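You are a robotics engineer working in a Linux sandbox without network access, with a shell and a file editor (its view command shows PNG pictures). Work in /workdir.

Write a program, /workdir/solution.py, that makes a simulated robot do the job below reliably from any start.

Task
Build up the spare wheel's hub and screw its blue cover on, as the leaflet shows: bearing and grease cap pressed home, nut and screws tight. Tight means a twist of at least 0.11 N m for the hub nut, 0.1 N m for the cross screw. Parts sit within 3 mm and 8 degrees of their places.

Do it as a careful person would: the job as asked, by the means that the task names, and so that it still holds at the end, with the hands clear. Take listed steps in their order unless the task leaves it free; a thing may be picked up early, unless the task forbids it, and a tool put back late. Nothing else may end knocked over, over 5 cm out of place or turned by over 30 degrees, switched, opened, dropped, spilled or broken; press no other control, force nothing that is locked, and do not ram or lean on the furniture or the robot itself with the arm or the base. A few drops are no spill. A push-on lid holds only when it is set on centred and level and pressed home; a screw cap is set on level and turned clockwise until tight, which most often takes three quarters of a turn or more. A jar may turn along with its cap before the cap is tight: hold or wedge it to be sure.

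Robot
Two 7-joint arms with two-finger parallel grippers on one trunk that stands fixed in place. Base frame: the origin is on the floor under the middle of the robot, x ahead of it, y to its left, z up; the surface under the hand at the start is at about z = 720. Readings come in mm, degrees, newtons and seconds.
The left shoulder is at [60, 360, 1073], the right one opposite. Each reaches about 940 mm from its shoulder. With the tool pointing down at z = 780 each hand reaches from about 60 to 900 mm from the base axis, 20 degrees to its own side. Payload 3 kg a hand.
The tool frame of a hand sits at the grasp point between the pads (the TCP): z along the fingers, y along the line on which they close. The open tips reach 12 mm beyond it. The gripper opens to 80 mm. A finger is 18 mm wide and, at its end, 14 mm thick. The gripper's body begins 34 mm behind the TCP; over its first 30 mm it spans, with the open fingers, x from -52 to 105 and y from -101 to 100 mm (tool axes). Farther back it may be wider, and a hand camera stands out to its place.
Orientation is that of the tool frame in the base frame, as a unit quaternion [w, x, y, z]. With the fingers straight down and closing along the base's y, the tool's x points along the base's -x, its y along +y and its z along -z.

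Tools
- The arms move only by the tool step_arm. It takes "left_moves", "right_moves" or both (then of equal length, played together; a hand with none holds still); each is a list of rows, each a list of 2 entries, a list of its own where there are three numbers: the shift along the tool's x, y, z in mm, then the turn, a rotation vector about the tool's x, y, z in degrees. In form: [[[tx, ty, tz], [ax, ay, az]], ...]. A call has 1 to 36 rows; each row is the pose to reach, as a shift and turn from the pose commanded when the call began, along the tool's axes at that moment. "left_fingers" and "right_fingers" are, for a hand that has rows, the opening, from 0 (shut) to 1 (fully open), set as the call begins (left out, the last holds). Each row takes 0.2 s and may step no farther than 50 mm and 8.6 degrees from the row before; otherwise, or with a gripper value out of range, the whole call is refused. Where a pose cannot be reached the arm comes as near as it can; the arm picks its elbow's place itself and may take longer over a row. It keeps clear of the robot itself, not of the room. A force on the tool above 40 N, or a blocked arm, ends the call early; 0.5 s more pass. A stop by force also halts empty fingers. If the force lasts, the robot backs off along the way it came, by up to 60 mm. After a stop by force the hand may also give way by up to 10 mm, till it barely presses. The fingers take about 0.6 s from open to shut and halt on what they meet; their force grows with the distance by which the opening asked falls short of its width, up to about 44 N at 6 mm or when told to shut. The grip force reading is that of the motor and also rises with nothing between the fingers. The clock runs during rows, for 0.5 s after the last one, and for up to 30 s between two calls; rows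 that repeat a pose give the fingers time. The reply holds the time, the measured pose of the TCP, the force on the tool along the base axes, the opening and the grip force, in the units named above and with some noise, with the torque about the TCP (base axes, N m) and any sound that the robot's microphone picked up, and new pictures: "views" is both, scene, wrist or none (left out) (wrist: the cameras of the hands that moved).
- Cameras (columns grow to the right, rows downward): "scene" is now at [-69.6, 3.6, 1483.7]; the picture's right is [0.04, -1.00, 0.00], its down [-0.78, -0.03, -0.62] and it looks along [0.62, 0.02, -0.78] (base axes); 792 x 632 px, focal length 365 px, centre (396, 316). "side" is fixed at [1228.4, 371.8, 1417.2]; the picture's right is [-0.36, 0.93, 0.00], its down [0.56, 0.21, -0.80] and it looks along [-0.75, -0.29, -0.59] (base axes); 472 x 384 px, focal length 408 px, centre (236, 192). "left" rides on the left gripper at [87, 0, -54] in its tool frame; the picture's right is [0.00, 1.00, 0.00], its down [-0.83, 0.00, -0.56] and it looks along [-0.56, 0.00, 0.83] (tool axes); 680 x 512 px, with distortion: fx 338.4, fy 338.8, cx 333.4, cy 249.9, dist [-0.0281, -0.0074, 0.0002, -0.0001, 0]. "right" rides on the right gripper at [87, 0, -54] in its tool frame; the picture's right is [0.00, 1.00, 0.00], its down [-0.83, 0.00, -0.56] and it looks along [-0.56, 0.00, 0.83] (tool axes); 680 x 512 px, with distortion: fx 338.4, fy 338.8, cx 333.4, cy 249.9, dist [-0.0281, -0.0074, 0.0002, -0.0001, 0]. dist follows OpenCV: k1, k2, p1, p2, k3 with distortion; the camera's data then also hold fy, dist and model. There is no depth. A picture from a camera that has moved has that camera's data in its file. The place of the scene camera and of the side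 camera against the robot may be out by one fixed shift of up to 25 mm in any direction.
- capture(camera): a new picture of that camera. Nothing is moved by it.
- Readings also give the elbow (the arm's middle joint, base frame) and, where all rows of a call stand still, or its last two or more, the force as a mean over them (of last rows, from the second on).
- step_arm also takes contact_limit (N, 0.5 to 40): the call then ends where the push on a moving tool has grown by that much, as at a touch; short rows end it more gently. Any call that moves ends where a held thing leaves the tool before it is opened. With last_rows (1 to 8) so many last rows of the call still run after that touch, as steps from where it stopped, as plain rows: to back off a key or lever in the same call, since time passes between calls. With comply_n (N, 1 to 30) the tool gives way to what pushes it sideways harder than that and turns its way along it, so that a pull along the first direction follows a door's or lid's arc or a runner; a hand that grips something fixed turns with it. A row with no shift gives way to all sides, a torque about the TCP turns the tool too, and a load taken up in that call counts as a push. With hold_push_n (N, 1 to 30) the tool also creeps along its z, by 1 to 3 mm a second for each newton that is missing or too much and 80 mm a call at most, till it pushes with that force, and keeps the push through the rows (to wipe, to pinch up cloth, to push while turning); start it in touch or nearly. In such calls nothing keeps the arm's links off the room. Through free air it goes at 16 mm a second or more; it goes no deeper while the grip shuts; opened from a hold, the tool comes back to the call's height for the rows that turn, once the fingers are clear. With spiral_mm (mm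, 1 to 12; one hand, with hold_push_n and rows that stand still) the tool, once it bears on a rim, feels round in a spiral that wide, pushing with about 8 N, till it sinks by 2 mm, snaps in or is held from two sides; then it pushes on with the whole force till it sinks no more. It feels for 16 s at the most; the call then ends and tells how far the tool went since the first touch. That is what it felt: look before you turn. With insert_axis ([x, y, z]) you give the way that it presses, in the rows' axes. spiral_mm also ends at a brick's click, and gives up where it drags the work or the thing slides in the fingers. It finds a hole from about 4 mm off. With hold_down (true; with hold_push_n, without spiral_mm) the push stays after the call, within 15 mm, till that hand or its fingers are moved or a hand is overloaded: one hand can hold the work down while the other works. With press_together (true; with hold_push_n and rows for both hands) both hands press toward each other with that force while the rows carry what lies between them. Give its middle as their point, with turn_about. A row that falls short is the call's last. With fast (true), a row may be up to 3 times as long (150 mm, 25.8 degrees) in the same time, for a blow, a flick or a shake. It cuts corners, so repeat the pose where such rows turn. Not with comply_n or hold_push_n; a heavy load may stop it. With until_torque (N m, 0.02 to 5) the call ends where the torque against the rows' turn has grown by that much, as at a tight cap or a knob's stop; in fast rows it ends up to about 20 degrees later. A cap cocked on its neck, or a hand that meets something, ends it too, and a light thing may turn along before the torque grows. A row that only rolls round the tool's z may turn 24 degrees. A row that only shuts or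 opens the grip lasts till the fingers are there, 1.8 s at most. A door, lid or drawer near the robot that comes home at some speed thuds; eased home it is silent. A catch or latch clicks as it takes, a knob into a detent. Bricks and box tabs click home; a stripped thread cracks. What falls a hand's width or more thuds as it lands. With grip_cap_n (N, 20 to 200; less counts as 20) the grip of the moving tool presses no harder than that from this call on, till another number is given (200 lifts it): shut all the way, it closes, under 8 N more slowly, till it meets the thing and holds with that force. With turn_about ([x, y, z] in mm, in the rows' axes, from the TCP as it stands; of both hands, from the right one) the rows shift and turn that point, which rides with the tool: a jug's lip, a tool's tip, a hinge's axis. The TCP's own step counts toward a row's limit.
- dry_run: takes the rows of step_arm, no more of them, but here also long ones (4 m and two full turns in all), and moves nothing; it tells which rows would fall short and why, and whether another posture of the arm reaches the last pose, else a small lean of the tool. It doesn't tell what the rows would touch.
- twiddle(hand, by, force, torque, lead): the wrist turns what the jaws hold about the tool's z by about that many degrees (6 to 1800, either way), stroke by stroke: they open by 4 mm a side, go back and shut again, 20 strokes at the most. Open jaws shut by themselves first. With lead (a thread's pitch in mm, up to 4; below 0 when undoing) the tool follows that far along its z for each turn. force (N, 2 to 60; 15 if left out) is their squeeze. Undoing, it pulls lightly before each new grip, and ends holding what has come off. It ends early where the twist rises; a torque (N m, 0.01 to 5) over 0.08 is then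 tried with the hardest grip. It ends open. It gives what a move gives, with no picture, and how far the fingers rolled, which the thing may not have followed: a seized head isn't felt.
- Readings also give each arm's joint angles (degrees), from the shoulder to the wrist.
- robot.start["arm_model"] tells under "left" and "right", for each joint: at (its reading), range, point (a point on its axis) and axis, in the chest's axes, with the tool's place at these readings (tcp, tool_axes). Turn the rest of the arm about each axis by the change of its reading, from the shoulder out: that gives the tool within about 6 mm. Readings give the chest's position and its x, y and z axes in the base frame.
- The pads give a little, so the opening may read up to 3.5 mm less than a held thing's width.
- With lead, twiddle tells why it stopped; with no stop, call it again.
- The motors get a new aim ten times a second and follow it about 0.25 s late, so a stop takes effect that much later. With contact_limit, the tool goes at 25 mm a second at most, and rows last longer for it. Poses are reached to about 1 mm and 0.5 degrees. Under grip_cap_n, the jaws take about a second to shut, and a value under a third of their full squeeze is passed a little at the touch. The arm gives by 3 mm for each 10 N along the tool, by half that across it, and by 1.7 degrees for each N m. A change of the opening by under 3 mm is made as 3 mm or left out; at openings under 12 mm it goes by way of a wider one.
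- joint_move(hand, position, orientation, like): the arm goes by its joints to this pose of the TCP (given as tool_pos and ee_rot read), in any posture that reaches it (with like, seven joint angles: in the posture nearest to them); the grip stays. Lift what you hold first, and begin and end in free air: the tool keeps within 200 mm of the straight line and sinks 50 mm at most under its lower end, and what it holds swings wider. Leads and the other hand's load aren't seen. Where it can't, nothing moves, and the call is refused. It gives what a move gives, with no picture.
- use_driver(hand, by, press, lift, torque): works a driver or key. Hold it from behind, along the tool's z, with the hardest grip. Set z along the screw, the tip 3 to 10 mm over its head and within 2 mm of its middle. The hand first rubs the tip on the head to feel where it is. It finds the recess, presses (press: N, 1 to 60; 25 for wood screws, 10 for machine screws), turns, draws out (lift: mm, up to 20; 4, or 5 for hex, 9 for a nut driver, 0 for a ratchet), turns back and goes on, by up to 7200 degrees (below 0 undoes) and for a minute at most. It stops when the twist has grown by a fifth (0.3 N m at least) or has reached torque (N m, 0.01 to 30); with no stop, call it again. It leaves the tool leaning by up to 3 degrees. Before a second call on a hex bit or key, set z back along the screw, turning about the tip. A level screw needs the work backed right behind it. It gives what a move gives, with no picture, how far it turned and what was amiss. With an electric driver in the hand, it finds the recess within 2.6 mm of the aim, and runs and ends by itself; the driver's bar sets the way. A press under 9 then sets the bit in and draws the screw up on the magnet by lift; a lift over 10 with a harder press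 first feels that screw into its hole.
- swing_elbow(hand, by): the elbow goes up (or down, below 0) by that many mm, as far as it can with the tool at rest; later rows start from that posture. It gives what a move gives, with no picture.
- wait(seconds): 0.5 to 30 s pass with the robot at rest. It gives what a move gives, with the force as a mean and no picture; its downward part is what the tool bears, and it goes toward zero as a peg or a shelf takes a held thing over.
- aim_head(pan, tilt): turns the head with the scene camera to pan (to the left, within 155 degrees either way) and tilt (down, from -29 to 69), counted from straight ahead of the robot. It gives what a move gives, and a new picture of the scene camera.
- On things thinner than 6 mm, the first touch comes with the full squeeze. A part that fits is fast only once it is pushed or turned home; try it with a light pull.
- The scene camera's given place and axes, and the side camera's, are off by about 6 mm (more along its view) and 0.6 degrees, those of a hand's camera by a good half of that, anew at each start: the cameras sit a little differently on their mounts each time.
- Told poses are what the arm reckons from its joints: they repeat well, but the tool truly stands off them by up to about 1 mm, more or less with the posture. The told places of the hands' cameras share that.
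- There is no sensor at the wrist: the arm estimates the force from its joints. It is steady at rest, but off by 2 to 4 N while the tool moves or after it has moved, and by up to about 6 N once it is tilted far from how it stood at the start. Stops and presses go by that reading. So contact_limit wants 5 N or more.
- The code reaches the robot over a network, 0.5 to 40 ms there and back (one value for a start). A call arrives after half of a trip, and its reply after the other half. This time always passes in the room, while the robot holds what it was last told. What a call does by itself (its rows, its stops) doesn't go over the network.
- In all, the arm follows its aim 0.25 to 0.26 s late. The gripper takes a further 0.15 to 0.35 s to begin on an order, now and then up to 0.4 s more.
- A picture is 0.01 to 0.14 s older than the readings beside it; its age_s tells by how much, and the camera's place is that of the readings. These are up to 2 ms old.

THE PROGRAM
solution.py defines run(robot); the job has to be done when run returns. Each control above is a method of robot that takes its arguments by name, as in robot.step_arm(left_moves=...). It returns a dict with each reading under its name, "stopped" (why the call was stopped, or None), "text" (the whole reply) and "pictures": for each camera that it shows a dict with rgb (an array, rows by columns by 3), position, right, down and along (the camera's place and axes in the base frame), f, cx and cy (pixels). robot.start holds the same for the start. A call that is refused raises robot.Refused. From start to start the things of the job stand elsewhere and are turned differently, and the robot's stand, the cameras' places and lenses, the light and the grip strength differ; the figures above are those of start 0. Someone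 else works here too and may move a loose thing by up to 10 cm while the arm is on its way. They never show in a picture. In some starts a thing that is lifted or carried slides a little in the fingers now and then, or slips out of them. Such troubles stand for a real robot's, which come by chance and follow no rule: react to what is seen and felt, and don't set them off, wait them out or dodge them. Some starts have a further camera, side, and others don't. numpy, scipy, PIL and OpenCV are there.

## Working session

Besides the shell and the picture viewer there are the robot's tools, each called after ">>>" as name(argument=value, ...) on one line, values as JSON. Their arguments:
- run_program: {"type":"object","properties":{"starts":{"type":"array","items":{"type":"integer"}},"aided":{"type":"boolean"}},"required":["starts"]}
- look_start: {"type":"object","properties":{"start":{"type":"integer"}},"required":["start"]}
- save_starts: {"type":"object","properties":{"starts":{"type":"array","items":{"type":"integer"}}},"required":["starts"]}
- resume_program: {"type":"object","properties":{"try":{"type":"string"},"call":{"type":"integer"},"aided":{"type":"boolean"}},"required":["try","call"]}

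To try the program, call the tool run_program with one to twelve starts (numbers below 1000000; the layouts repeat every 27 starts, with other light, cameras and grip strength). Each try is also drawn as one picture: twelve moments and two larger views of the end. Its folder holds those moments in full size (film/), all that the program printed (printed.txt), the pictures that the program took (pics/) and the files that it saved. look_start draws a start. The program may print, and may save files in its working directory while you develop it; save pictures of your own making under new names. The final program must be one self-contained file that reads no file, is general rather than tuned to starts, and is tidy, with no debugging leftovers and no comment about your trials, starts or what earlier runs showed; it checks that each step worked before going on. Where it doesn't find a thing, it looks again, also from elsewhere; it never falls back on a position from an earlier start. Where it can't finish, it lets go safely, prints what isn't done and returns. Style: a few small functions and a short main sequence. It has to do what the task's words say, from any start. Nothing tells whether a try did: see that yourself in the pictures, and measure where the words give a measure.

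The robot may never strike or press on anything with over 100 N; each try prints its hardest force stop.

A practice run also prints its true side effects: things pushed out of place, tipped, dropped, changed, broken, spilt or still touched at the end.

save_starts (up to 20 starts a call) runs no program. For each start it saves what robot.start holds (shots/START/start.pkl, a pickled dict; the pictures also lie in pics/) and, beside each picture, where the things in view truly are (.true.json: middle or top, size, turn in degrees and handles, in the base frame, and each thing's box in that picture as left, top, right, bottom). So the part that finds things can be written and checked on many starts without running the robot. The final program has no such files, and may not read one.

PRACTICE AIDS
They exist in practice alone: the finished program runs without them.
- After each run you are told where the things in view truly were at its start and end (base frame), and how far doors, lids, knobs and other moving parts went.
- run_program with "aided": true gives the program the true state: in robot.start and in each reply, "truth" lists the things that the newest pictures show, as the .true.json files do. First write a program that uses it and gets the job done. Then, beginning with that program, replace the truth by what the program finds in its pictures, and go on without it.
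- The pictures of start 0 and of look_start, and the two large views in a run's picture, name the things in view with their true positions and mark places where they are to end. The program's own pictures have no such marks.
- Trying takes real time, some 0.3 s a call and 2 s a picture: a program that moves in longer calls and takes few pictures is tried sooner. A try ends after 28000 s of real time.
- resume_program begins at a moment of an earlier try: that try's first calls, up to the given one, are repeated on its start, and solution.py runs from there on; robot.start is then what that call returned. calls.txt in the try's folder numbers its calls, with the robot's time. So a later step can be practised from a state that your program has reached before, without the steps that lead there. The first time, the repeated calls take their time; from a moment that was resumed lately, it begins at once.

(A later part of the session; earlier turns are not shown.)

```bash
cd /workdir; cat src/g_find.py src/h_grasp.py
```

```text
# ---------------------------------------------------------------- finding the parts

def ramp(value, low, high):
    return np.clip((value - low) / (high - low), 0, 1)


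def tints(rgb):
    """How red and how yellow a colour is."""
    r, g, b = np.moveaxis(rgb, -1, 0)
    return np.stack([(r - g) / (r + g + 3), (g - b) / (g + b + 3)], -1)


def wood_tint(site, views):
    board = site.at(0, 0, 0) + grid(np.arange(-70, 225, 6), np.arange(235, 455, 6), (BOARD,)) @ site.axes.T
    seen = [sample(view.picture['rgb'], view.project(board[view.shows(board) > .99])) for view in views]
    return np.median(tints(np.concatenate(seen).astype(float)), 0)


def backdrop(image, masks, size):
    """The mean of an image round each pixel, taken within the mask that the pixel belongs to."""
    def mean(values, box=(int(size) * 2 + 1,) * 2):
        return cv2.blur(cv2.blur(cv2.blur(values, box), box), box)
    return sum(mask * mean(image * mask) / (mean(mask) + 1e-4) for mask in masks)


def colour_map(rgb, colour, wood, masks, size):
    """From 0 to 1: how well each pixel matches a part's colour. masks: the board, and what is beside it."""
    red, yellow = np.moveaxis(tints(rgb) - wood, -1, 0).astype(np.float32)
    if colour == 'red':
        return ramp(red, .06, .2) * ramp(yellow, .08, 0)
    if colour == 'orange':
        return ramp(red, .1, .2) * ramp(yellow, .05, .15)
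    if colour == 'gold':
        return ramp(red, .17, .1) * ramp(yellow, .08, .22)
    if colour in ('dark', 'odd'):
        light = np.log(rgb[..., 0] + 6)
        light = light - backdrop(light, masks, size)
        return ramp(-light, .2, 1.) if colour == 'dark' else ramp(np.abs(light), .15, .8)
    warmth, light = np.clip(red + yellow, -.3, .03), np.log(rgb[..., 2] + 3)
    usual = backdrop(warmth, masks, size)
    grey = np.clip((usual - warmth) / np.maximum(usual + .24, .1), -.3, 1)
    light = light - backdrop(light, masks, size)
    if colour == 'black':
        return grey * (.6 + .4 * ramp(light, .1, -.4)) * ramp(light, .8, .4) + .2 * ramp(light, -.1, -.6)
    if colour == 'steel':
        return np.maximum(grey * ramp(light, -.5, 0), ramp(warmth, -.04, -.12) * ramp(light, .1, .6))
    return grey


def on_wheel(colour):
    """What tells a colour from the wheel, which is not of wood."""
    return {'black': 'dark', 'grey': 'odd', 'steel': 'odd'}.get(colour, colour)


def mark_board(site, view):
    """Marks the board in a picture, so that its edge does not pass for a part's."""
    rim = [(-300, 100), (-300, BOARD_SIDE - .8), (BOARD_END - .4, BOARD_SIDE - .8), (BOARD_END - .4, 100)]
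    px = view.project(np.concatenate([np.linspace(site.at(*rim[i - 1], BOARD), site.at(*rim[i], BOARD), 40)
                                      for i in range(4)]))
    view.board = np.zeros_like(view.free)
    cv2.fillPoly(view.board, [np.c_[px.real, px.imag].clip(-3000, 3000).round().astype(np.int32)], 1)


def colour_at(site, view, colour, points):
    def make():
        masks = [(mask * view.free).astype(np.float32) for mask in (view.board, 1 - view.board)]
        return colour_map(blurred(view.picture['rgb'].astype(np.float32), 1), colour, site.wood, masks, 25)
    return view.lookup(colour, make, view.project(points))


def worth(view, points):
    """How much a picture tells about points: it should be near, steep and out of the shade."""
    sight, px = view.eye - points, view.project(points)
    light = view.lookup('light', lambda: ramp(blurred(view.log[..., 1], 5), 2.4, 4.1), px).clip(0) ** 2
    return sample(view.free, px) * light * (200 / norm(sight)) ** 2 * (sight[..., 2] / norm(sight)) ** 3


def worth_near(view, place):
    return worth(view, place + grid((-7, 7), (-7, 7), (0,))).mean()


def match(site, views, kind, centres, axes, blur):
    """For rows of poses: how well the pictures show such a part there, by its edges and its colour."""
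    total = weight = 0
    colour = on_wheel(kind.colour) if site.ground(centres.mean(0)) > BOARD else kind.colour
    weights = np.array([worth_near(view, centres.mean(0)) for view in views]) + 1e-4
    for view, w in zip(views, weights / weights.max()):
        if view.board is None:
            mark_board(site, view)
        points, pieces = outline(kind, centres, axes, view.eye)
        px = view.project(points)
        pieces = view.project(points + pieces) - px
        lengths = np.abs(pieces)
        shown = (sample(view.free, px) * lengths).sum(1) / lengths.sum(1)
        edges = (view.agreement(px, pieces, blur) * lengths).sum(1) / lengths.sum(1)
        inside, beside = (colour_at(site, view, colour, p).mean(1) for p in surface(kind, centres, axes, view.eye))
        total += w * (2 * edges if kind is CAP else edges + (inside - beside) * shown ** 2)
        weight += w * shown
    return total / (weight + .1)


def resting(site, kind, places, axes):
    """Centres of parts that stand over these places on the board or the table."""
    points = skin(kind, axes)
    return np.c_[places[:, :2], (site.ground(places[:, None] + points) - points[..., 2]).max(1)]


def unsupported(site, kind, centres, axes):
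    """For rows of leaning poses: the gap to a second support, which is the other floor or the wall."""
    points = centres[:, None] + skin(kind, axes)
    heights, on_board = points[..., 2] - site.ground(points), site.ground(points) == BOARD
    gaps = np.maximum(np.where(on_board, heights, 9).min(1), np.where(on_board, 9, heights).min(1))
    return np.minimum(gaps, np.abs(WALL - site.local(points)[..., 1].max(1)))


def tilted(tilt, heading):
    t, h = np.radians(tilt), np.radians(heading)
    return np.stack([np.sin(t) * np.cos(h), np.sin(t) * np.sin(h), np.cos(t)], -1)


def search_pose(site, views, kind, place, tilts, rounds=5, level=None, headings=(0, 360)):
    """The best pose near a place with a tilt in this range, by a random search that narrows in."""
    random, count = np.random.default_rng(0), (120 if tilts[1] > tilts[0] else 50) * rounds
    first = count * (6 if kind is DRIVER else 1)
    places = place + random.uniform(-1, 1, (first, 3)) * (.3 * kind.radius + 2 + .2 * rounds)
    axes = tilted(random.uniform(*tilts, first), random.uniform(*headings, first))
    for spread, blur in ((2, 2.5), (1.2, 1.5), (.7, 1), (.4, 1), (0, 1))[:rounds]:
        centres = resting(site, kind, places, axes) if level is None else places * [1, 1, 0] + level * Z
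        scores = match(site, views, kind, centres, axes, blur)
        if tilts[1] > tilts[0] and level is None:
            scores -= .02 * np.minimum(unsupported(site, kind, centres, axes), 7)
        best = np.argsort(-scores)[:10].repeat(count // 25)
        part = Part(kind, centres[best[0]], axes[best[0]], scores[best[0]], level)
        places = centres[best] + random.normal(0, spread * .7, (len(best), 3))
        axes = unit(axes[best] + random.normal(0, spread / kind.extent, (len(best), 3)))
        axes = tilted(np.clip(angle(axes, Z), *tilts), angle_about(Z, X, axes))
    return part


def locate(site, views, kind, place, rounds=5):
    """The pose that best explains a part near a place. It may stand, lie or lean, which is less likely."""
    views = sorted(views, key=lambda view: -worth_near(view, place))[:3 if rounds > 2 else 2]
    ways = [((0, 0), 0), ((8, 20 if kind is CAP else 60), .04)]
    if kind is SCREW:
        ways = [((80, 80), 0), ((180, 180), .03), ((25, 135), .04)]
    elif kind in (BUSH, SPACER, NUT):
        ways.insert(1, ((90, 90), .05))
    elif kind is not CAP:
        ways.append(((60, 90), .08))
    found = [(search_pose(site, views, kind, place, tilts, rounds), doubt) for tilts, doubt in ways[:rounds]]
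    return max(found, key=lambda pair: pair[0].score - pair[1])[0]


def seated(site, views, kind, place):
    """The best match for a part that stands upright on a seat near this place."""
    views = sorted(views, key=lambda view: -worth_near(view, place))[:3]
    return search_pose(site, views, kind, place, (0, 0), level=place[2])


def refine(views, part, spread, reaches=(3, 2, 2)):
    """Fits a part's outline to the pictures' edges. spread: how far it may shift (x, y, z) and lean."""
    def posed(x):
        return part.centre + x[:3], unit(part.axis + np.radians(x[3:]) @ across(part.axis))

    def model(x, view):
        points, pieces = outline(part.kind, *(value[None] for value in posed(x)), view.eye)
        return points[0], unit(pieces[0])
    x, share = fit(views, model, np.zeros(5), [*spread, spread[3]], reaches)
    return Part(part.kind, *posed(x), part.score, part.level), share


def top_view(site, views, height):
    """Places on a grid of 1 mm over the board and the table, and their colours as all pictures show them."""
    targets = site.local(np.array([view.target for view in views]))
    xs, ys = (np.arange(low, high) for low, high in zip(np.maximum(targets.min(0)[:2] - 130, -240),
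                                                        np.minimum(targets.max(0)[:2] + 130, (480, WALL - 2))))
    places = site.at(0, 0, 0) + grid(xs, ys, (0,)).reshape(len(xs), len(ys), 3) @ site.axes.T
    places[..., 2] = site.ground(places) + height
    rgb = total = 0
    for view in views:
        weight = worth(view, places)[..., None] ** 2
        rgb, total = rgb + sample(view.picture['rgb'], view.project(places)) * weight, total + weight
    return places, (rgb / (total + 1e-9)).astype(np.float32), total[..., 0] > 1e-3


def spots(places, image, usable, size, count):
    """The middles of the clearest blobs of about this radius."""
    blobs = blurred(image * usable, size * .6)
    peaks = np.argwhere((blobs == cv2.dilate(blobs, np.ones((9, 9)))) & (blobs > .05) & usable)
    return [places[i, j] for i, j in sorted(peaks, key=lambda ij: -blobs[tuple(ij)])[:count]]


def candidates(site, views, kind, count, known):
    """Poses that parts of a kind may have, beside those that are known."""
    places, rgb, seen = top_view(site, views, {CAP: 39, DRIVER: 15}.get(kind, 5))
    ground = site.ground(places)
    usable = seen & (site.distance(places * [1, 1, 0] + Z * np.maximum(ground + 8, BOARD + 8)[..., None]) > 1.5)
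    usable &= ground <= BOARD
    for part in known + site.fittings:
        usable &= part.distance(places) > 2
    size = max(.9 * kind.radius, 5)
    masks = [(usable & (ground == level)).astype(np.float32) for level in (BOARD, TABLE)]
    image = colour_map(blurred(rgb, .7), kind.colour, site.wood, masks, 2.5 * size)
    found = spots(places, image, usable, size, 3 if kind.colour in ('red', 'orange', 'gold') else 20)
    found += [place for place in site.changes if any(norm(place - view.target) < 40 for view in views)]
    if kind is DRIVER:
        return [lying_driver(site, views, place) for place in found]
    rough = sorted((locate(site, views, kind, place, 2) for place in found), key=lambda part: -part.score)
    return [locate(site, views, kind, part.centre) for part in rough[:count + 3] if part.score > .25]


def lying_driver(site, views, place):
    views = sorted(views, key=lambda view: -worth_near(view, place))[:3]
    flat = search_pose(site, views, DRIVER, place, (86.5, 87), level=site.ground(place) + 12.3)
    if flat.score > 1.2:
        return flat
    return max(flat, search_pose(site, views, DRIVER, place, (60, 110)), key=lambda part: part.score)


def find_parts(site, views, wanted):
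    """Adds to the list the parts that these pictures show, and returns them; wanted says how many of each kind."""
    parts, known = site.parts, len(site.parts)
    views = [view.without([] if site.fitted else site.fittings) for view in views]
    for group in ([DRIVER], [CAP], [BEARING], [SEAL], [NUT], [WASHER], [SPACER, BUSH, SCREW]):
        views = [view.without(parts) for view in views]
        left = {kind: wanted[kind] for kind in group if wanted.get(kind)}
        found = [part for kind in left for part in candidates(site, views, kind, left[kind], parts)]
        for part in sorted(found, key=lambda part: -part.score):
            apart = all(other.distance(part.skin()).min() > -2.5 and other.distance(part.centre) > 1 for other in parts)
            in_vain = sum(norm(grasp.part.centre - part.centre) < 5 for grasp in site.failures)
            enough = .7 if part.kind is DRIVER else .3 if site.ground(part.centre) > BOARD else .55
            if part.score > enough + .1 * in_vain and apart and left[part.kind]:
                parts.append(part)
                left[part.kind] -= 1
    return parts[known:]


# ---------------------------------------------------------------- planning a grasp

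class Grasp:
    """A tool pose on a part that is this wide between the pads. offset, axis and up are in the tool's axes."""

    def __init__(self, part, p, R, width, square=True):
        self.part, self.p, self.R, self.width, self.square = part, p, R, width, square
        self.opening, self.least = width + 10, .3 * width if square else 2.5
        self.pivot = None                             # the point about which the screwdriver swivels between the pads
        self.offset, self.axis, self.up = (part.centre - p) @ R, part.axis @ R, Z @ R

    def before(self, distance):
        return self.p - unit(self.R[:, 2] - Z) * distance

    def load(self):
        return self.carried(np.zeros(3), np.eye(3)).skin()

    def carried(self, p, R):
        """The part with the tool at this pose."""
        return Part(self.part.kind, p + R @ self.offset, R @ self.axis)


def room(site, p, R, opening, parts):
    """For rows of tool poses: the hand's clearance from what is fixed, and from the loose parts."""
    hand = hand_points(p, R, opening)
    fixed = np.minimum(site.distance(hand), site.floor_distance(hand) + 2.2).min(-1)
    near = [part for part in parts if norm(part.centre - p).min() < 160]
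    return fixed, np.min([part.distance(hand).min(-1) for part in near] + [fixed + 50], axis=0)


def toes(p, R, width):
    """For rows of tool poses: the corners of the fingertips, opened for parts of these widths."""
    corners = grid((-9, 9), (-14, -1e-3, 1e-3, 14), (TIP,))
    corners = corners + np.sign(corners * Y) * (width / 2 + 5)[:, None, None]
    return p[:, None] + corners @ R.swapaxes(1, 2)


def over_wheel(site, part, p, R, width):
    """Raises tool poses on a part that lies on the wheel, to keep the hand off the tyre."""
    if site.ground(part.centre) <= BOARD or part.level:
        return p
    return p + np.clip(2.7 - site.distance(hand_points(p, R, width + 10)).min(1), 0, 6)[:, None] * Z


def square_poses(site, part, leans):
    """Tool poses with the pads along a part's round side, at these angles to its axis; their widths and costs."""
    kind = part.kind
    level = unit(np.cross(part.axis, Z)) if part.tilt > 5 else site.axes[:, 0]
    level = unit(level - part.axis * (level @ part.axis))
    around, lean, sideways = grid(np.arange(0, 360, 10), leans, (-7, -5, -2.5, 0, 2.5, 5, 7)).T
    y = turn(part.axis, around) @ level
    z = -part.axis * np.cos(np.radians(lean))[:, None] - np.cross(y, part.axis) * np.sin(np.radians(lean))[:, None]
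    keep = (z[:, 2] < -.55) & (np.abs(y[:, 2]) < .3)
    R, sideways = np.stack([np.cross(y, z), y, z], -1)[keep], sideways[keep]
    _, a, b = kind.bodies[0]
    a, width = max(a, b - 22), np.full(len(R), 2. * kind.radius)
    line = part.centre + np.linspace(a, b, 21)[:, None] * part.axis
    p = line[10] - R[:, :, 0] * sideways[:, None] - R[:, :, 2] * (TIP - max((b - a) / 2, 4.5))
    corners = toes(p, R, width)
    short = kind.toe_gap - site.floor_distance(corners).min(1)
    if part.tilt < 30:
        short = np.maximum(short, -9 - ((corners - part.centre) @ part.axis).min(1) - kind.half)
    p = p - R[:, :, 2] * (np.maximum(short, 0) / -R[:, 2, 2])[:, None]
    p = over_wheel(site, part, p, R, width)
    hold = on_pads(kind, line, p, R) * (b - a) / min(b - a, 8)
    return p, R, width, (sideways / 5) ** 2 + 4 * (np.abs(sideways) > 5) + np.where(hold < .4, np.inf, 6 * (1 - np.minimum(hold, 1)) ** 2)


def pinch_poses(site, part):
    """Level pinches from any side with the fingertips down by the floor, which can move a part but not right it."""
    yaw, pitch, sideways = grid(np.arange(-180, 180, 10), np.r_[-50:31:5, 33.5], (-6, -3, 0, 3, 6)).T
    R, points = facing(yaw, pitch), part.skin()
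    along = R[:, :, 1] @ (points - part.centre).T
    width, middle = np.ptp(along, axis=1), (along.max(1) + along.min(1)) / 2
    p = part.centre + R[:, :, 1] * middle[:, None] + np.cross(R[:, :, 1], Z) * sideways[:, None]
    p -= R[:, :, 2] * TIP + R[:, :, 0] * np.clip(pitch / 5, -6, 6)[:, None]
    corners = toes(p, R, width)
    p[:, 2] += np.maximum((site.ground(corners) + part.kind.toe_gap - corners[..., 2]).max(1), -6)
    p = over_wheel(site, part, p, R, width)
    hold, slant = on_pads(part.kind, points, p, R), np.sin(2 * np.radians(angle(R[:, :, 1], part.axis)))
    return p, R, width, 4 * slant ** 2 + np.where(hold < .25, np.inf, 12 * (1 - np.minimum(hold, .8)) ** 2)


def on_pads(kind, points, p, R):
    """For rows of tool poses: the share of the points that lie between the pads."""
    q = (points - p[:, None]) @ R
    return ((np.abs(q[..., 0]) < 7.5) & (q[..., 2] < TIP - min(kind.toe_gap, 1)) & (q[..., 2] > -7)).mean(1)


def grasps(arm, part, leans=None, among=None):
    """Grasps that are free and in reach, the best first: square ones at these leans, or else pinches."""
    site = arm.site
    others = [other for other in (among or site.parts) + site.fittings if other.distance(part.centre) > 0]
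    p, R, width, cost = pinch_poses(site, part) if leans is None else square_poses(site, part, leans)
    cost += (angle(R[:, :, 2], -Z) / 30) ** 2 + (R[:, 2, 1] / .12) ** 2
    tried = sum((norm(p - failed.p) < 10) & (norm((R - failed.R).reshape(-1, 9)) < .6) for failed in site.failures)
    cost += np.where(tried < 2, 5. * tried, np.inf)
    body = p[:, None] + BODY @ R.swapaxes(1, 2)
    cost[(site.local(body)[..., 1].max(1) > WALL - 2.5) | (site.floor_distance(body).min(1) < 2)] = np.inf
    order = np.argsort(cost)[:min(np.isfinite(cost).sum(), 700)]
    if not len(order):
        return
    p, R, width, cost = p[order], R[order], width[order], cost[order]
    for back in (0, 12, 30, 50):
        fixed, loose = room(site, p - unit(R[:, :, 2] - Z) * back, R, width + 10, others)
        cost += (np.maximum(7 - fixed, 0) / 3) ** 2 + (np.maximum(6 - loose, 0) / 3) ** 2
        cost[(fixed < 2.4) | (loose < .5)] = np.inf
    order = np.argsort(cost)[:np.isfinite(cost).sum()]
    for batch in range(0, min(len(order), 240), 40):
        for total, i in sorted((cost[i] + .6 * arm.effort(p[i], R[i]), i) for i in order[batch:batch + 40]):
            grasp = Grasp(part, p[i], R[i], width[i], leans is not None)
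            if np.isfinite(total) and np.isfinite(arm.effort(grasp.before(50), R[i])):
                yield grasp


def any_grasp(arm, part, among=None):
    """A grasp that can at least move a part, or None."""
    return next(chain(grasps(arm, part, np.arange(-150, 151, 5), among), grasps(arm, part, None, among)), None)


def stuck_parts(arm):
    """The parts that no grasp reaches, even when all others that can be taken away are gone."""
    left, count = [part for part in arm.site.parts if part.kind is not DRIVER], None
    fixed = [part for part in arm.site.parts if part.kind is DRIVER]
    while count != len(left):
        count = len(left)
        for part in list(left):
            if any_grasp(arm, part, left + fixed):
                left.remove(part)
    return left
```

```bash
cd /workdir; cat src/i_stock.py src/j_fetch.py src/k_hub.py src/y_main.py
```

```text
# ---------------------------------------------------------------- keeping track of the parts

STATIONS = ((-50, 310, 0), (70, 310, 0), (170, 290, -60), (275, 285, -150), (270, 415, -110), (160, 425, -90),
            (50, 425, -90), (-60, 425, -70))          # where to look on the board, and the hand's yaw for it


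def survey(arm, attempt=0):
    """Looks over the board and the table beside it and lists the parts that are still to be fitted."""
    site, views = arm.site, []
    arm.release(80)
    for x, y, yaw in STATIONS:
        target = site.at(x + (0, 35, -35)[attempt % 3], y, BOARD)
        yaws = yaw + (0, -35, 35)[attempt % 3] + np.array([0, -25, 25, -50, 50])
        view = arm.look_at(target, 175 + 40 * (attempt // 3), [facing(a, b) for b in (-28, -15, 0) for a in yaws])
        views += [view] if view else []
    site.wood = wood_tint(site, views)
    seats = [(SCREW, site.at(x, y, BOARD + 11)) for x, y in STANDS] + [(WASHER, site.at(*PEG, BOARD + 11))]
    parts = [seated(site, views, kind, place) for kind, place in seats if site.unfitted[kind]]
    site.parts = [part for part in parts if part.score > .75]
    find_parts(site, views, site.missing())


def wheel_views(arm):
    """Steep pictures of the wheel from three sides, always from the same places."""
    arm.release(80)
    return [arm.look_at(arm.site.at(0, 0, FLANGE) + 45 * tilted(90, yaw + 180), 210,
                        [facing(yaw + change, -22) for change in (0, 25, -25)]) for yaw in (40, -50, -140)]


def wheel_changes(site, views, size):
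    """The places where the wheel looks different from before, but for those where parts have been fitted."""
    span = np.arange(-TYRE, TYRE)
    places = site.at(0, 0, 0) + grid(span, span, (0,)).reshape(len(span), -1, 3)
    places[..., 2] = site.ground(places) + 3
    fitted = [Part(POST, site.at(*post, FLANGE - 33)) for post in site.turned] if site.fitted else site.fittings[:1]
    fitted += [] if site.fitted else [Part(BUSH, site.at(*post, DISC + 38)) for post in POSTS]
    total, count = np.zeros((2, len(span), len(span)), np.float32)
    for old, new in zip(site.wheel_before, views):
        if old and new and norm(old.eye - new.eye) < 10:
            shown = cv2.erode(old.shows(places) * new.without(fitted).shows(places), np.ones((3, 3))).astype(np.float32)
            change = sample(new.log, new.project(places)) - sample(old.log, old.project(places))
            change = blurred(change - backdrop(change, [np.dstack([shown] * 3)], 25), 1)
            change = cv2.morphologyEx(shown * ramp(norm(change), .1, .5), cv2.MORPH_OPEN, np.ones((3, 3)))
            total, count = total + change, count + shown
    return spots(places, total / (count + .5), (count > 0) & (places[..., 2] > DISC), size, 3)


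def search_wheel(arm, kind):
    """Looks for a part that may have fallen onto the wheel."""
    site = arm.site
    site.changes = wheel_changes(site, wheel_views(arm), max(kind.radius, 7))
    return any(look_for(arm, {kind: 1}, place) for place in site.changes)


def parts_of(arm, kind):
    """The known parts of a kind, the easiest first. Looks round if there is none, and rakes the dark gap."""
    site = arm.site
    for attempt in range(8):
        parts = [part for part in site.parts if part.kind is kind]
        if parts:
            return sorted(parts, key=lambda part: part.tilt / 50 - min(part.score, 1) - min(site.distance(part.centre) / 40, 1))
        if attempt == 2 and kind not in (CAP, DRIVER):
            rake_out(arm, kind)
        elif attempt < 7 and not (site.dropped and attempt in (0, 4) and search_wheel(arm, kind)):
            survey(arm, site.surveys % 6)
            site.surveys += 1
    raise GiveUp(f'no {kind.name} was found')


def look_for(arm, wanted, place):
    """Looks from two sides for parts that have come to lie near a place, and adds them to the list."""
    site = arm.site
    place = np.r_[place[:2], site.ground(place) + 5]
    yaw = -110 if site.local(place)[0] > 200 else -70 if site.local(place)[1] > 380 else -10
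    views = [arm.look_at(place, 150, [facing(yaw + side + a, b) for b in (-28, -15, -40) for a in (0, 25, -25, 50, -50)])
             for side in (25, -25)]
    return find_parts(site, [view for view in views if view], wanted) if any(views) else []


def still_there(arm, part):
    """Checks a part from where the hand is. In doubt it is looked for anew, and then trusted more."""
    site, heading = arm.site, angle_about(Z, X, part.axis)
    view = arm.look().without([other for other in site.parts if other is not part])
    like = search_pose(site, [view], part.kind, part.centre, (part.tilt,) * 2, level=part.level,
                       headings=(heading - 8, heading + 8))
    sight = unit(part.centre - view.eye)
    shift = np.cross(sight, np.cross(like.centre - part.centre, sight)) * [1, 1, 0]
    rival = 0 if part.level or part.doubts or sight[2] > -.6 else locate(site, [view], part.kind, part.centre).score - .12
    part.check = (like.score, rival, shift)
    enough = (.4 if part.kind in (CAP, DRIVER) else .6) * min(part.score, 1.2) / (1 + part.doubts)
    if like.score > max(enough, rival) and norm(shift) < 2.5 + part.doubts:
        part.centre = part.centre + .4 * shift
        return True
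    site.parts.remove(part)
    for found in look_for(arm, {part.kind: 1}, part.centre):
        found.doubts = part.doubts + 1 if norm(found.centre - part.centre) < 10 else 0
    return False


# ---------------------------------------------------------------- picking parts up

def take(arm, grasp):
    """Picks a part up, after a last look at it."""
    site, part, kind = arm.site, grasp.part, grasp.part.kind
    site.failures.append(grasp)
    arm.go(grasp.before(50), grasp.R)
    site.failures.pop()
    if not still_there(arm, part):
        raise Retry(f'the {kind.name} lies elsewhere')
    grasp.p = part.centre - grasp.R @ grasp.offset
    near = grasp.before(min(part.centre[2] + part.depth(-Z) + TIP + 5 - grasp.p[2], 40))
    arm.move(near, grasp.R, opening=grasp.opening)
    arm.settle(near, grasp.R)
    site.parts.remove(part)
    site.failures.append(grasp)
    arm.lost = part
    if kind is DRIVER:
        site.driver_home = site.driver_home or grasp
    if arm.feel(grasp.p, step=4, force=8) and norm(arm.p - grasp.p) > 2:
        raise Retry(f'a finger met something beside the {kind.name}')
    arm.settle(grasp.p, grasp.R)
    if kind is WASHER and not part.level:
        arm.feel(grasp.p - 3 * Z, step=.5, force=5)
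        st(arm, '  floor %.1f' % (arm.p[2] - grasp.p[2]))
    arm.grip(20 if kind.soft else 200)
    st(arm, '  grip %s sq %d pitch %d w %.1f' % (kind.name, grasp.square, angle_about(grasp.R[:, 1], grasp.R[:, 2], -Z), grasp.width))
    if not (.7 * grasp.width if grasp.square and not kind.soft else grasp.least) < arm.opening < grasp.width + 2:
        raise Retry(f'the fingers missed the {kind.name}')
    arm.held = Grasp(part, arm.p, arm.R, grasp.width, grasp.square)
    arm.held.offset[1] *= not grasp.square
    arm.held.pivot = grasp.pivot
    arm.move(grasp.before(45), grasp.R, step=15)
    site.failures.pop()


def holds(arm, grasp, place, tilt=0., yaws=np.arange(-180, 180, 15), standing=False):
    """Tool poses that bring a part's middle to a place, or stand it there, the best first. tilt None: as it lay."""
    site = arm.site
    lean = angle_about(Y, -Z, grasp.up if tilt is None else grasp.axis)
    R = facing(np.array(yaws), np.sign(lean) * (abs(lean) - (tilt or 0)))
    p = place - R @ grasp.offset
    if standing:
        p[:, 2] = place[2] - (grasp.load() @ R[0, 2]).min()
    others = [part for part in site.parts if part is not grasp.part]
    fixed, loose = np.min([room(site, p + up * Z, R, grasp.opening, others) for up in (0, 30)], axis=0)
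    free = np.flatnonzero((fixed > 2.4) & (loose > 3))
    costs = [arm.effort(p[i], R[i]) + arm.effort(p[i] + 30 * Z, R[i]) + (angle(R[i, :, 0], arm.R[:, 0]) / 90) ** 2
             + (max(10 - fixed[i], 0) / 5) ** 2 for i in free]
    return [(p[i], R[i]) for cost, i in sorted(zip(costs, free)) if np.isfinite(cost)]


def hover(arm, pose, rise):
    p, R = pose
    arm.go(p + (rise + 20) * Z, R)
    arm.move(p + rise * Z, R)
    arm.settle(p + rise * Z, R, .3)


def sink(arm, height, slack, step):
    """Lowers the held part till it bears, feeling round for the opening if it lands more than slack too high."""
    for _ in range(2):
        arm.feel(arm.p * [1, 1, 0] + (height - 3) * Z, step)
        if arm.p[2] < height + slack:
            return
        st(arm, '  spiral %.1f' % (arm.p[2] - height))
        arm.hold(3, hold_push_n=6, spiral_mm=4, insert_axis=(-Z @ arm.R).tolist())
    if arm.p[2] > height + slack:
        raise Retry(f'the {arm.held.part.kind.name} did not go in')


def lower(arm, pose, rise, slack, step=2.):
    hover(arm, pose, rise)
    sink(arm, pose[0][2], slack, step)


def let_go(arm, rise=40.):
    arm.release(arm.held.opening)
    arm.lost = None
    arm.move(arm.p + rise * Z, step=15)


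def free_places(site):
    """Places just over the board with room all round, the roomiest first."""
    places = site.at(0, 0, 0) + grid(np.arange(30, 200, 10), np.arange(270, 380, 10), (BOARD + 1.5,)) @ site.axes.T
    near = np.min([site.distance(places)] + [part.distance(places) for part in site.parts], axis=0)
    return places[np.argsort(-np.minimum(near, 55) + .05 * norm(places - site.at(90, 330, BOARD)))[:12:3]]


def upright_spot(arm, grasp):
    """A tool pose that stands a grasped part on the board, or a screw in a stand; None if there is none."""
    site, screw = arm.site, grasp.part.kind is SCREW
    places = [site.at(x, y, BOARD + 2) for x, y in STANDS] if screw else free_places(site)
    places = [place for place in places if all(part.distance(place) > 9 for part in site.parts if part is not grasp.part)]
    tilts = () if not grasp.square else (0,) if screw else (0, 15, 30)
    return next((pose for tilt in tilts for place in places for pose in holds(arm, grasp, place, tilt, standing=True)), None)


def righting_grasp(arm, part):
    """A grasp by which a part can be stood upright in the open, or None."""
    for leans in (np.r_[-35:51:5], np.r_[-45:56:5] if part.kind is SCREW else np.r_[-60:76:5]):
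        for grasp in islice(grasps(arm, part, leans), 0, 20, 4):
            if upright_spot(arm, grasp):
                return grasp


def lying_spot(arm, grasp):
    """A tool pose that lays a grasped part down as it lay, if it can be where it is easy to right."""
    poses = [pose for place in free_places(arm.site) for pose in holds(arm, grasp, place, None, standing=True)]
    for p, R in poses[:24:2]:
        if righting_grasp(arm, grasp.carried(p - 1.5 * Z, R)):
            return p, R
    if not poses:
        raise GiveUp(f'there is no room to put the {grasp.part.kind.name} down')
    return poses[0]


def set_down(arm):
    """Puts the held part down in the open, upright if the hand can turn it so."""
    grasp, kind = arm.held, arm.held.part.kind
    pose = upright_spot(arm, grasp)
    into_stand = pose and kind is SCREW
    p, R = pose or lying_spot(arm, grasp)
    print('  set down', kind.name, bool(pose), arm.site.local(p).round())
    lower(arm, (p, R), *((12, 4, 1) if into_stand else (8, 20)))
    let_go(arm)
    centre = p + R @ grasp.offset - 2 * Z
    if into_stand:
        arm.site.parts.append(Part(kind, centre, level=BOARD + 11))
    else:
        look_for(arm, {kind: 1}, centre)


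def shifting_grasp(arm, parts):
    """A grasp that improves how one of these parts lies, or moves another out of its way; None if there is none."""
    for plan in (righting_grasp, any_grasp):
        for grasp in filter(None, (plan(arm, part) for part in parts)):
            return grasp
    stuck = stuck_parts(arm)
    for part in (part for part in parts if part not in stuck):
        neighbours = sorted(arm.site.parts, key=lambda other: other.distance(part.centre))
        return next(filter(None, (any_grasp(arm, other) for other in neighbours if other.kind is not DRIVER)), None)


def fetch(arm, kind, goal, leans=(0,), **options):
    """Takes a part, in several goes if it lies badly. Returns the tool pose that has it upright at the goal."""
    if arm.held:
        lay_driver_back(arm)
    arm.site.wheel_before = arm.site.wheel_before or wheel_views(arm)
    for _ in range(8):
        parts = parts_of(arm, kind)
        direct = (grasp for part in parts if part.tilt < 5 for grasp in islice(grasps(arm, part, leans), 10))
        for grasp in direct:
            if holds(arm, grasp, goal, **options):
                take(arm, grasp)
                for pose in holds(arm, arm.held, goal, **options):
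                    return pose
                raise Retry(f'the {kind.name} is not held well')
        grasp = shifting_grasp(arm, parts)
        if grasp:
            take(arm, grasp)
            set_down(arm)
        else:
            rake_out(arm, kind)
    raise Retry(f'the {kind.name} could not be brought upright')


# ---------------------------------------------------------------- building up the hub

AXLE_TOP = DISC + 41
NUT_PITCH, NUT_FLATS = 1.5, 18.5
SEATS = {BEARING: DISC + 13, SPACER: DISC + 20, SEAL: DISC + 19, WASHER: DISC + 26.5, NUT: DISC + 42, CAP: DISC + 26}


def onto_axle(arm, kind, **options):
    pose = fetch(arm, kind, arm.site.at(0, 0, SEATS[kind]), **options)
    lower(arm, pose, AXLE_TOP + kind.half + 3 - SEATS[kind], 2.5 if kind is NUT else 6)


def slide_on(arm, kind):
    onto_axle(arm, kind)
    let_go(arm)
    arm.site.unfitted[kind] -= 1


def press_on(arm, kind, opening):
    """Puts a part on the axle and presses it with both fingertips, harder and harder, till it snaps home."""
    if arm.site.unfitted[kind]:
        arm.snapped = False
        slide_on(arm, kind)
    top = arm.site.at(0, 0, SEATS[kind] + kind.half + TIP)
    arm.move(top + 6 * Z, opening=opening)
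    arm.feel(top - 6 * Z, step=1)
    st(arm, 'touch')
    for force in (20, 30):
        if not arm.snapped:
            arm.hold(12, hold_push_n=force)
            st(arm, 'press %d' % force)
    if not arm.snapped:
        arm.move(arm.p - 18 * Z, step=2.5)
        st(arm, 'press hard')
    arm.move(top + 40 * Z, step=15)
    if not arm.snapped:
        raise Retry(f'the {kind.name} did not snap home')


def wound_back(arm, p):
    """Hand yaws at a place that leave the wrist room for a long clockwise stroke."""
    yaws = np.arange(-180, 180, 15)
    wrists = [arm.postures(p, facing(yaw))[0][:1, 6] for yaw in yaws]
    return [yaw for yaw, wrist in zip(yaws, wrists) if len(wrist) and 65 < wrist[0] < 100]


def take_anew(arm, place, opening, squeeze):
    """Lets go, winds the wrist back by whole sides of a hexagon and grips again at a place."""
    arm.release(opening)
    arm.spin(-60 * max((108 - arm.q[6]) // 60, 0))
    arm.move(place, facing(angle_about(Z, Y, arm.R[:, 1])))
    arm.grip(squeeze)


def screw_nut(arm):
    """Runs the nut down. It is tight when it stands still and its corners force the jaws apart."""
    site = arm.site
    onto_axle(arm, NUT, yaws=wound_back(arm, site.at(0, 0, AXLE_TOP + 10)))
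    st(arm, 'nut touch')
    start, turned = site.at(0, 0, arm.p[2]), arm.spin(240, hold_push_n=3)
    while turned < 3300:
        take_anew(arm, start - min(turned, 1900) / 360 * NUT_PITCH * Z, 32, 20)
        op = arm.opening
        if arm.opening < NUT_FLATS - 3:
            raise Retry('the hub nut has not stayed on the axle')
        turned += arm.spin(240 if turned < 1850 else 85)
        st(arm, 'stroke %d op %.1f q7 %d' % (turned, op, arm.q[6]))
        if turned > 1900 and arm.opening > NUT_FLATS + 1:
            arm.release(32)
            arm.move(start + 40 * Z)
            arm.lost, site.unfitted[NUT] = None, 0
            return
    raise GiveUp('the hub nut does not get tight')


def seat_bush(arm, post):
    site, seat = arm.site, arm.site.at(*post, DISC + 38)
    lower(arm, fetch(arm, BUSH, seat, leans=(-20, -10, 0, 10, 20)), 8, 6, step=1)
    let_go(arm)
    views = chain([arm.look()], filter(None, (arm.look_at(seat, 150, [facing(yaw, -15)]) for yaw in (0, -70, -140))))
    if not any(seated(site, [view], BUSH, seat).score > .6 for view in views):
        arm.lost = Part(BUSH, seat)
        raise Retry('the bush has not stayed on its post')
    site.unfitted[BUSH] -= 1


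# ---------------------------------------------------------------- the job

def measure_wheel(left):
    right = left.other
    pictures = left.robot.start['pictures']
    centre, _ = max((find_wheel(View(pictures[name])) for name in ('scene', 'left', 'right')), key=lambda found: found[1])
    centre[2] = DISC
    learn_site(right, centre.copy())
    park(right)
    leaflet = find_leaflet(View(left.robot.capture(camera='scene')['pictures']['scene']))
    learn_site(left, centre.copy())
    left.site.leaflet = right.site.leaflet = leaflet
    print('  leaflet', leaflet)


def recover(arm):
    """Gets the hand clear, and empty of all but the screwdriver, after a step went wrong."""
    site = arm.site
    if not arm.held:
        arm.release(min(arm.opening + 8, 80))
    if arm.p[2] < FLANGE + 60:
        arm.move(arm.p + 40 * Z, step=15)
    if arm.held and arm.held.pivot is None:
        set_down(arm)
    elif arm.lost and not arm.held:
        part, arm.lost = arm.lost, None
        if part.kind is COVER:
            site.cover = np.r_[part.centre[:2], FLANGE]
        elif site.ground(part.centre) > BOARD or not look_for(arm, {part.kind: 1}, part.centre):
            site.dropped = True
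            search_wheel(arm, part.kind)


def persist(step, arm, *details):
    """Does a step, and does it again if it goes wrong."""
    for attempt in range(12):
        try:
            if attempt:
                recover(arm)
            return step(arm, *details)
        except Retry as trouble:
            print(f'{trouble}: trying again')
    raise GiveUp('it went wrong too often')


def steps(left, right):
    return [('measure the wheel', measure_wheel, left),
            ('press the bearing in', press_on, left, BEARING, 16),
            ('put the spacer on', slide_on, left, SPACER),
            ('put the dust seal on', slide_on, left, SEAL),
            ('put the washer on', slide_on, left, WASHER),
            ('tighten the hub nut', screw_nut, left),
            ('press the grease cap on', press_on, left, CAP, 20),
            *[(f'seat bush {i + 1}', seat_bush, left, post) for i, post in enumerate(POSTS)],
            ('fit the cover', fit_cover, right),
            *[(f'put screw {i + 1} in', insert_screw, left, post) for i, post in enumerate(POSTS)],
            *[(f'run screw {i + 1} down', run_down, left, post) for i, post in enumerate(POSTS)],
            *[(f'tighten screw {i + 1}', tighten, left, post) for i, post in enumerate(POSTS)],
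            ('lay the screwdriver back', lay_driver_back, left),
            ('draw the hand back', park, left)]
```

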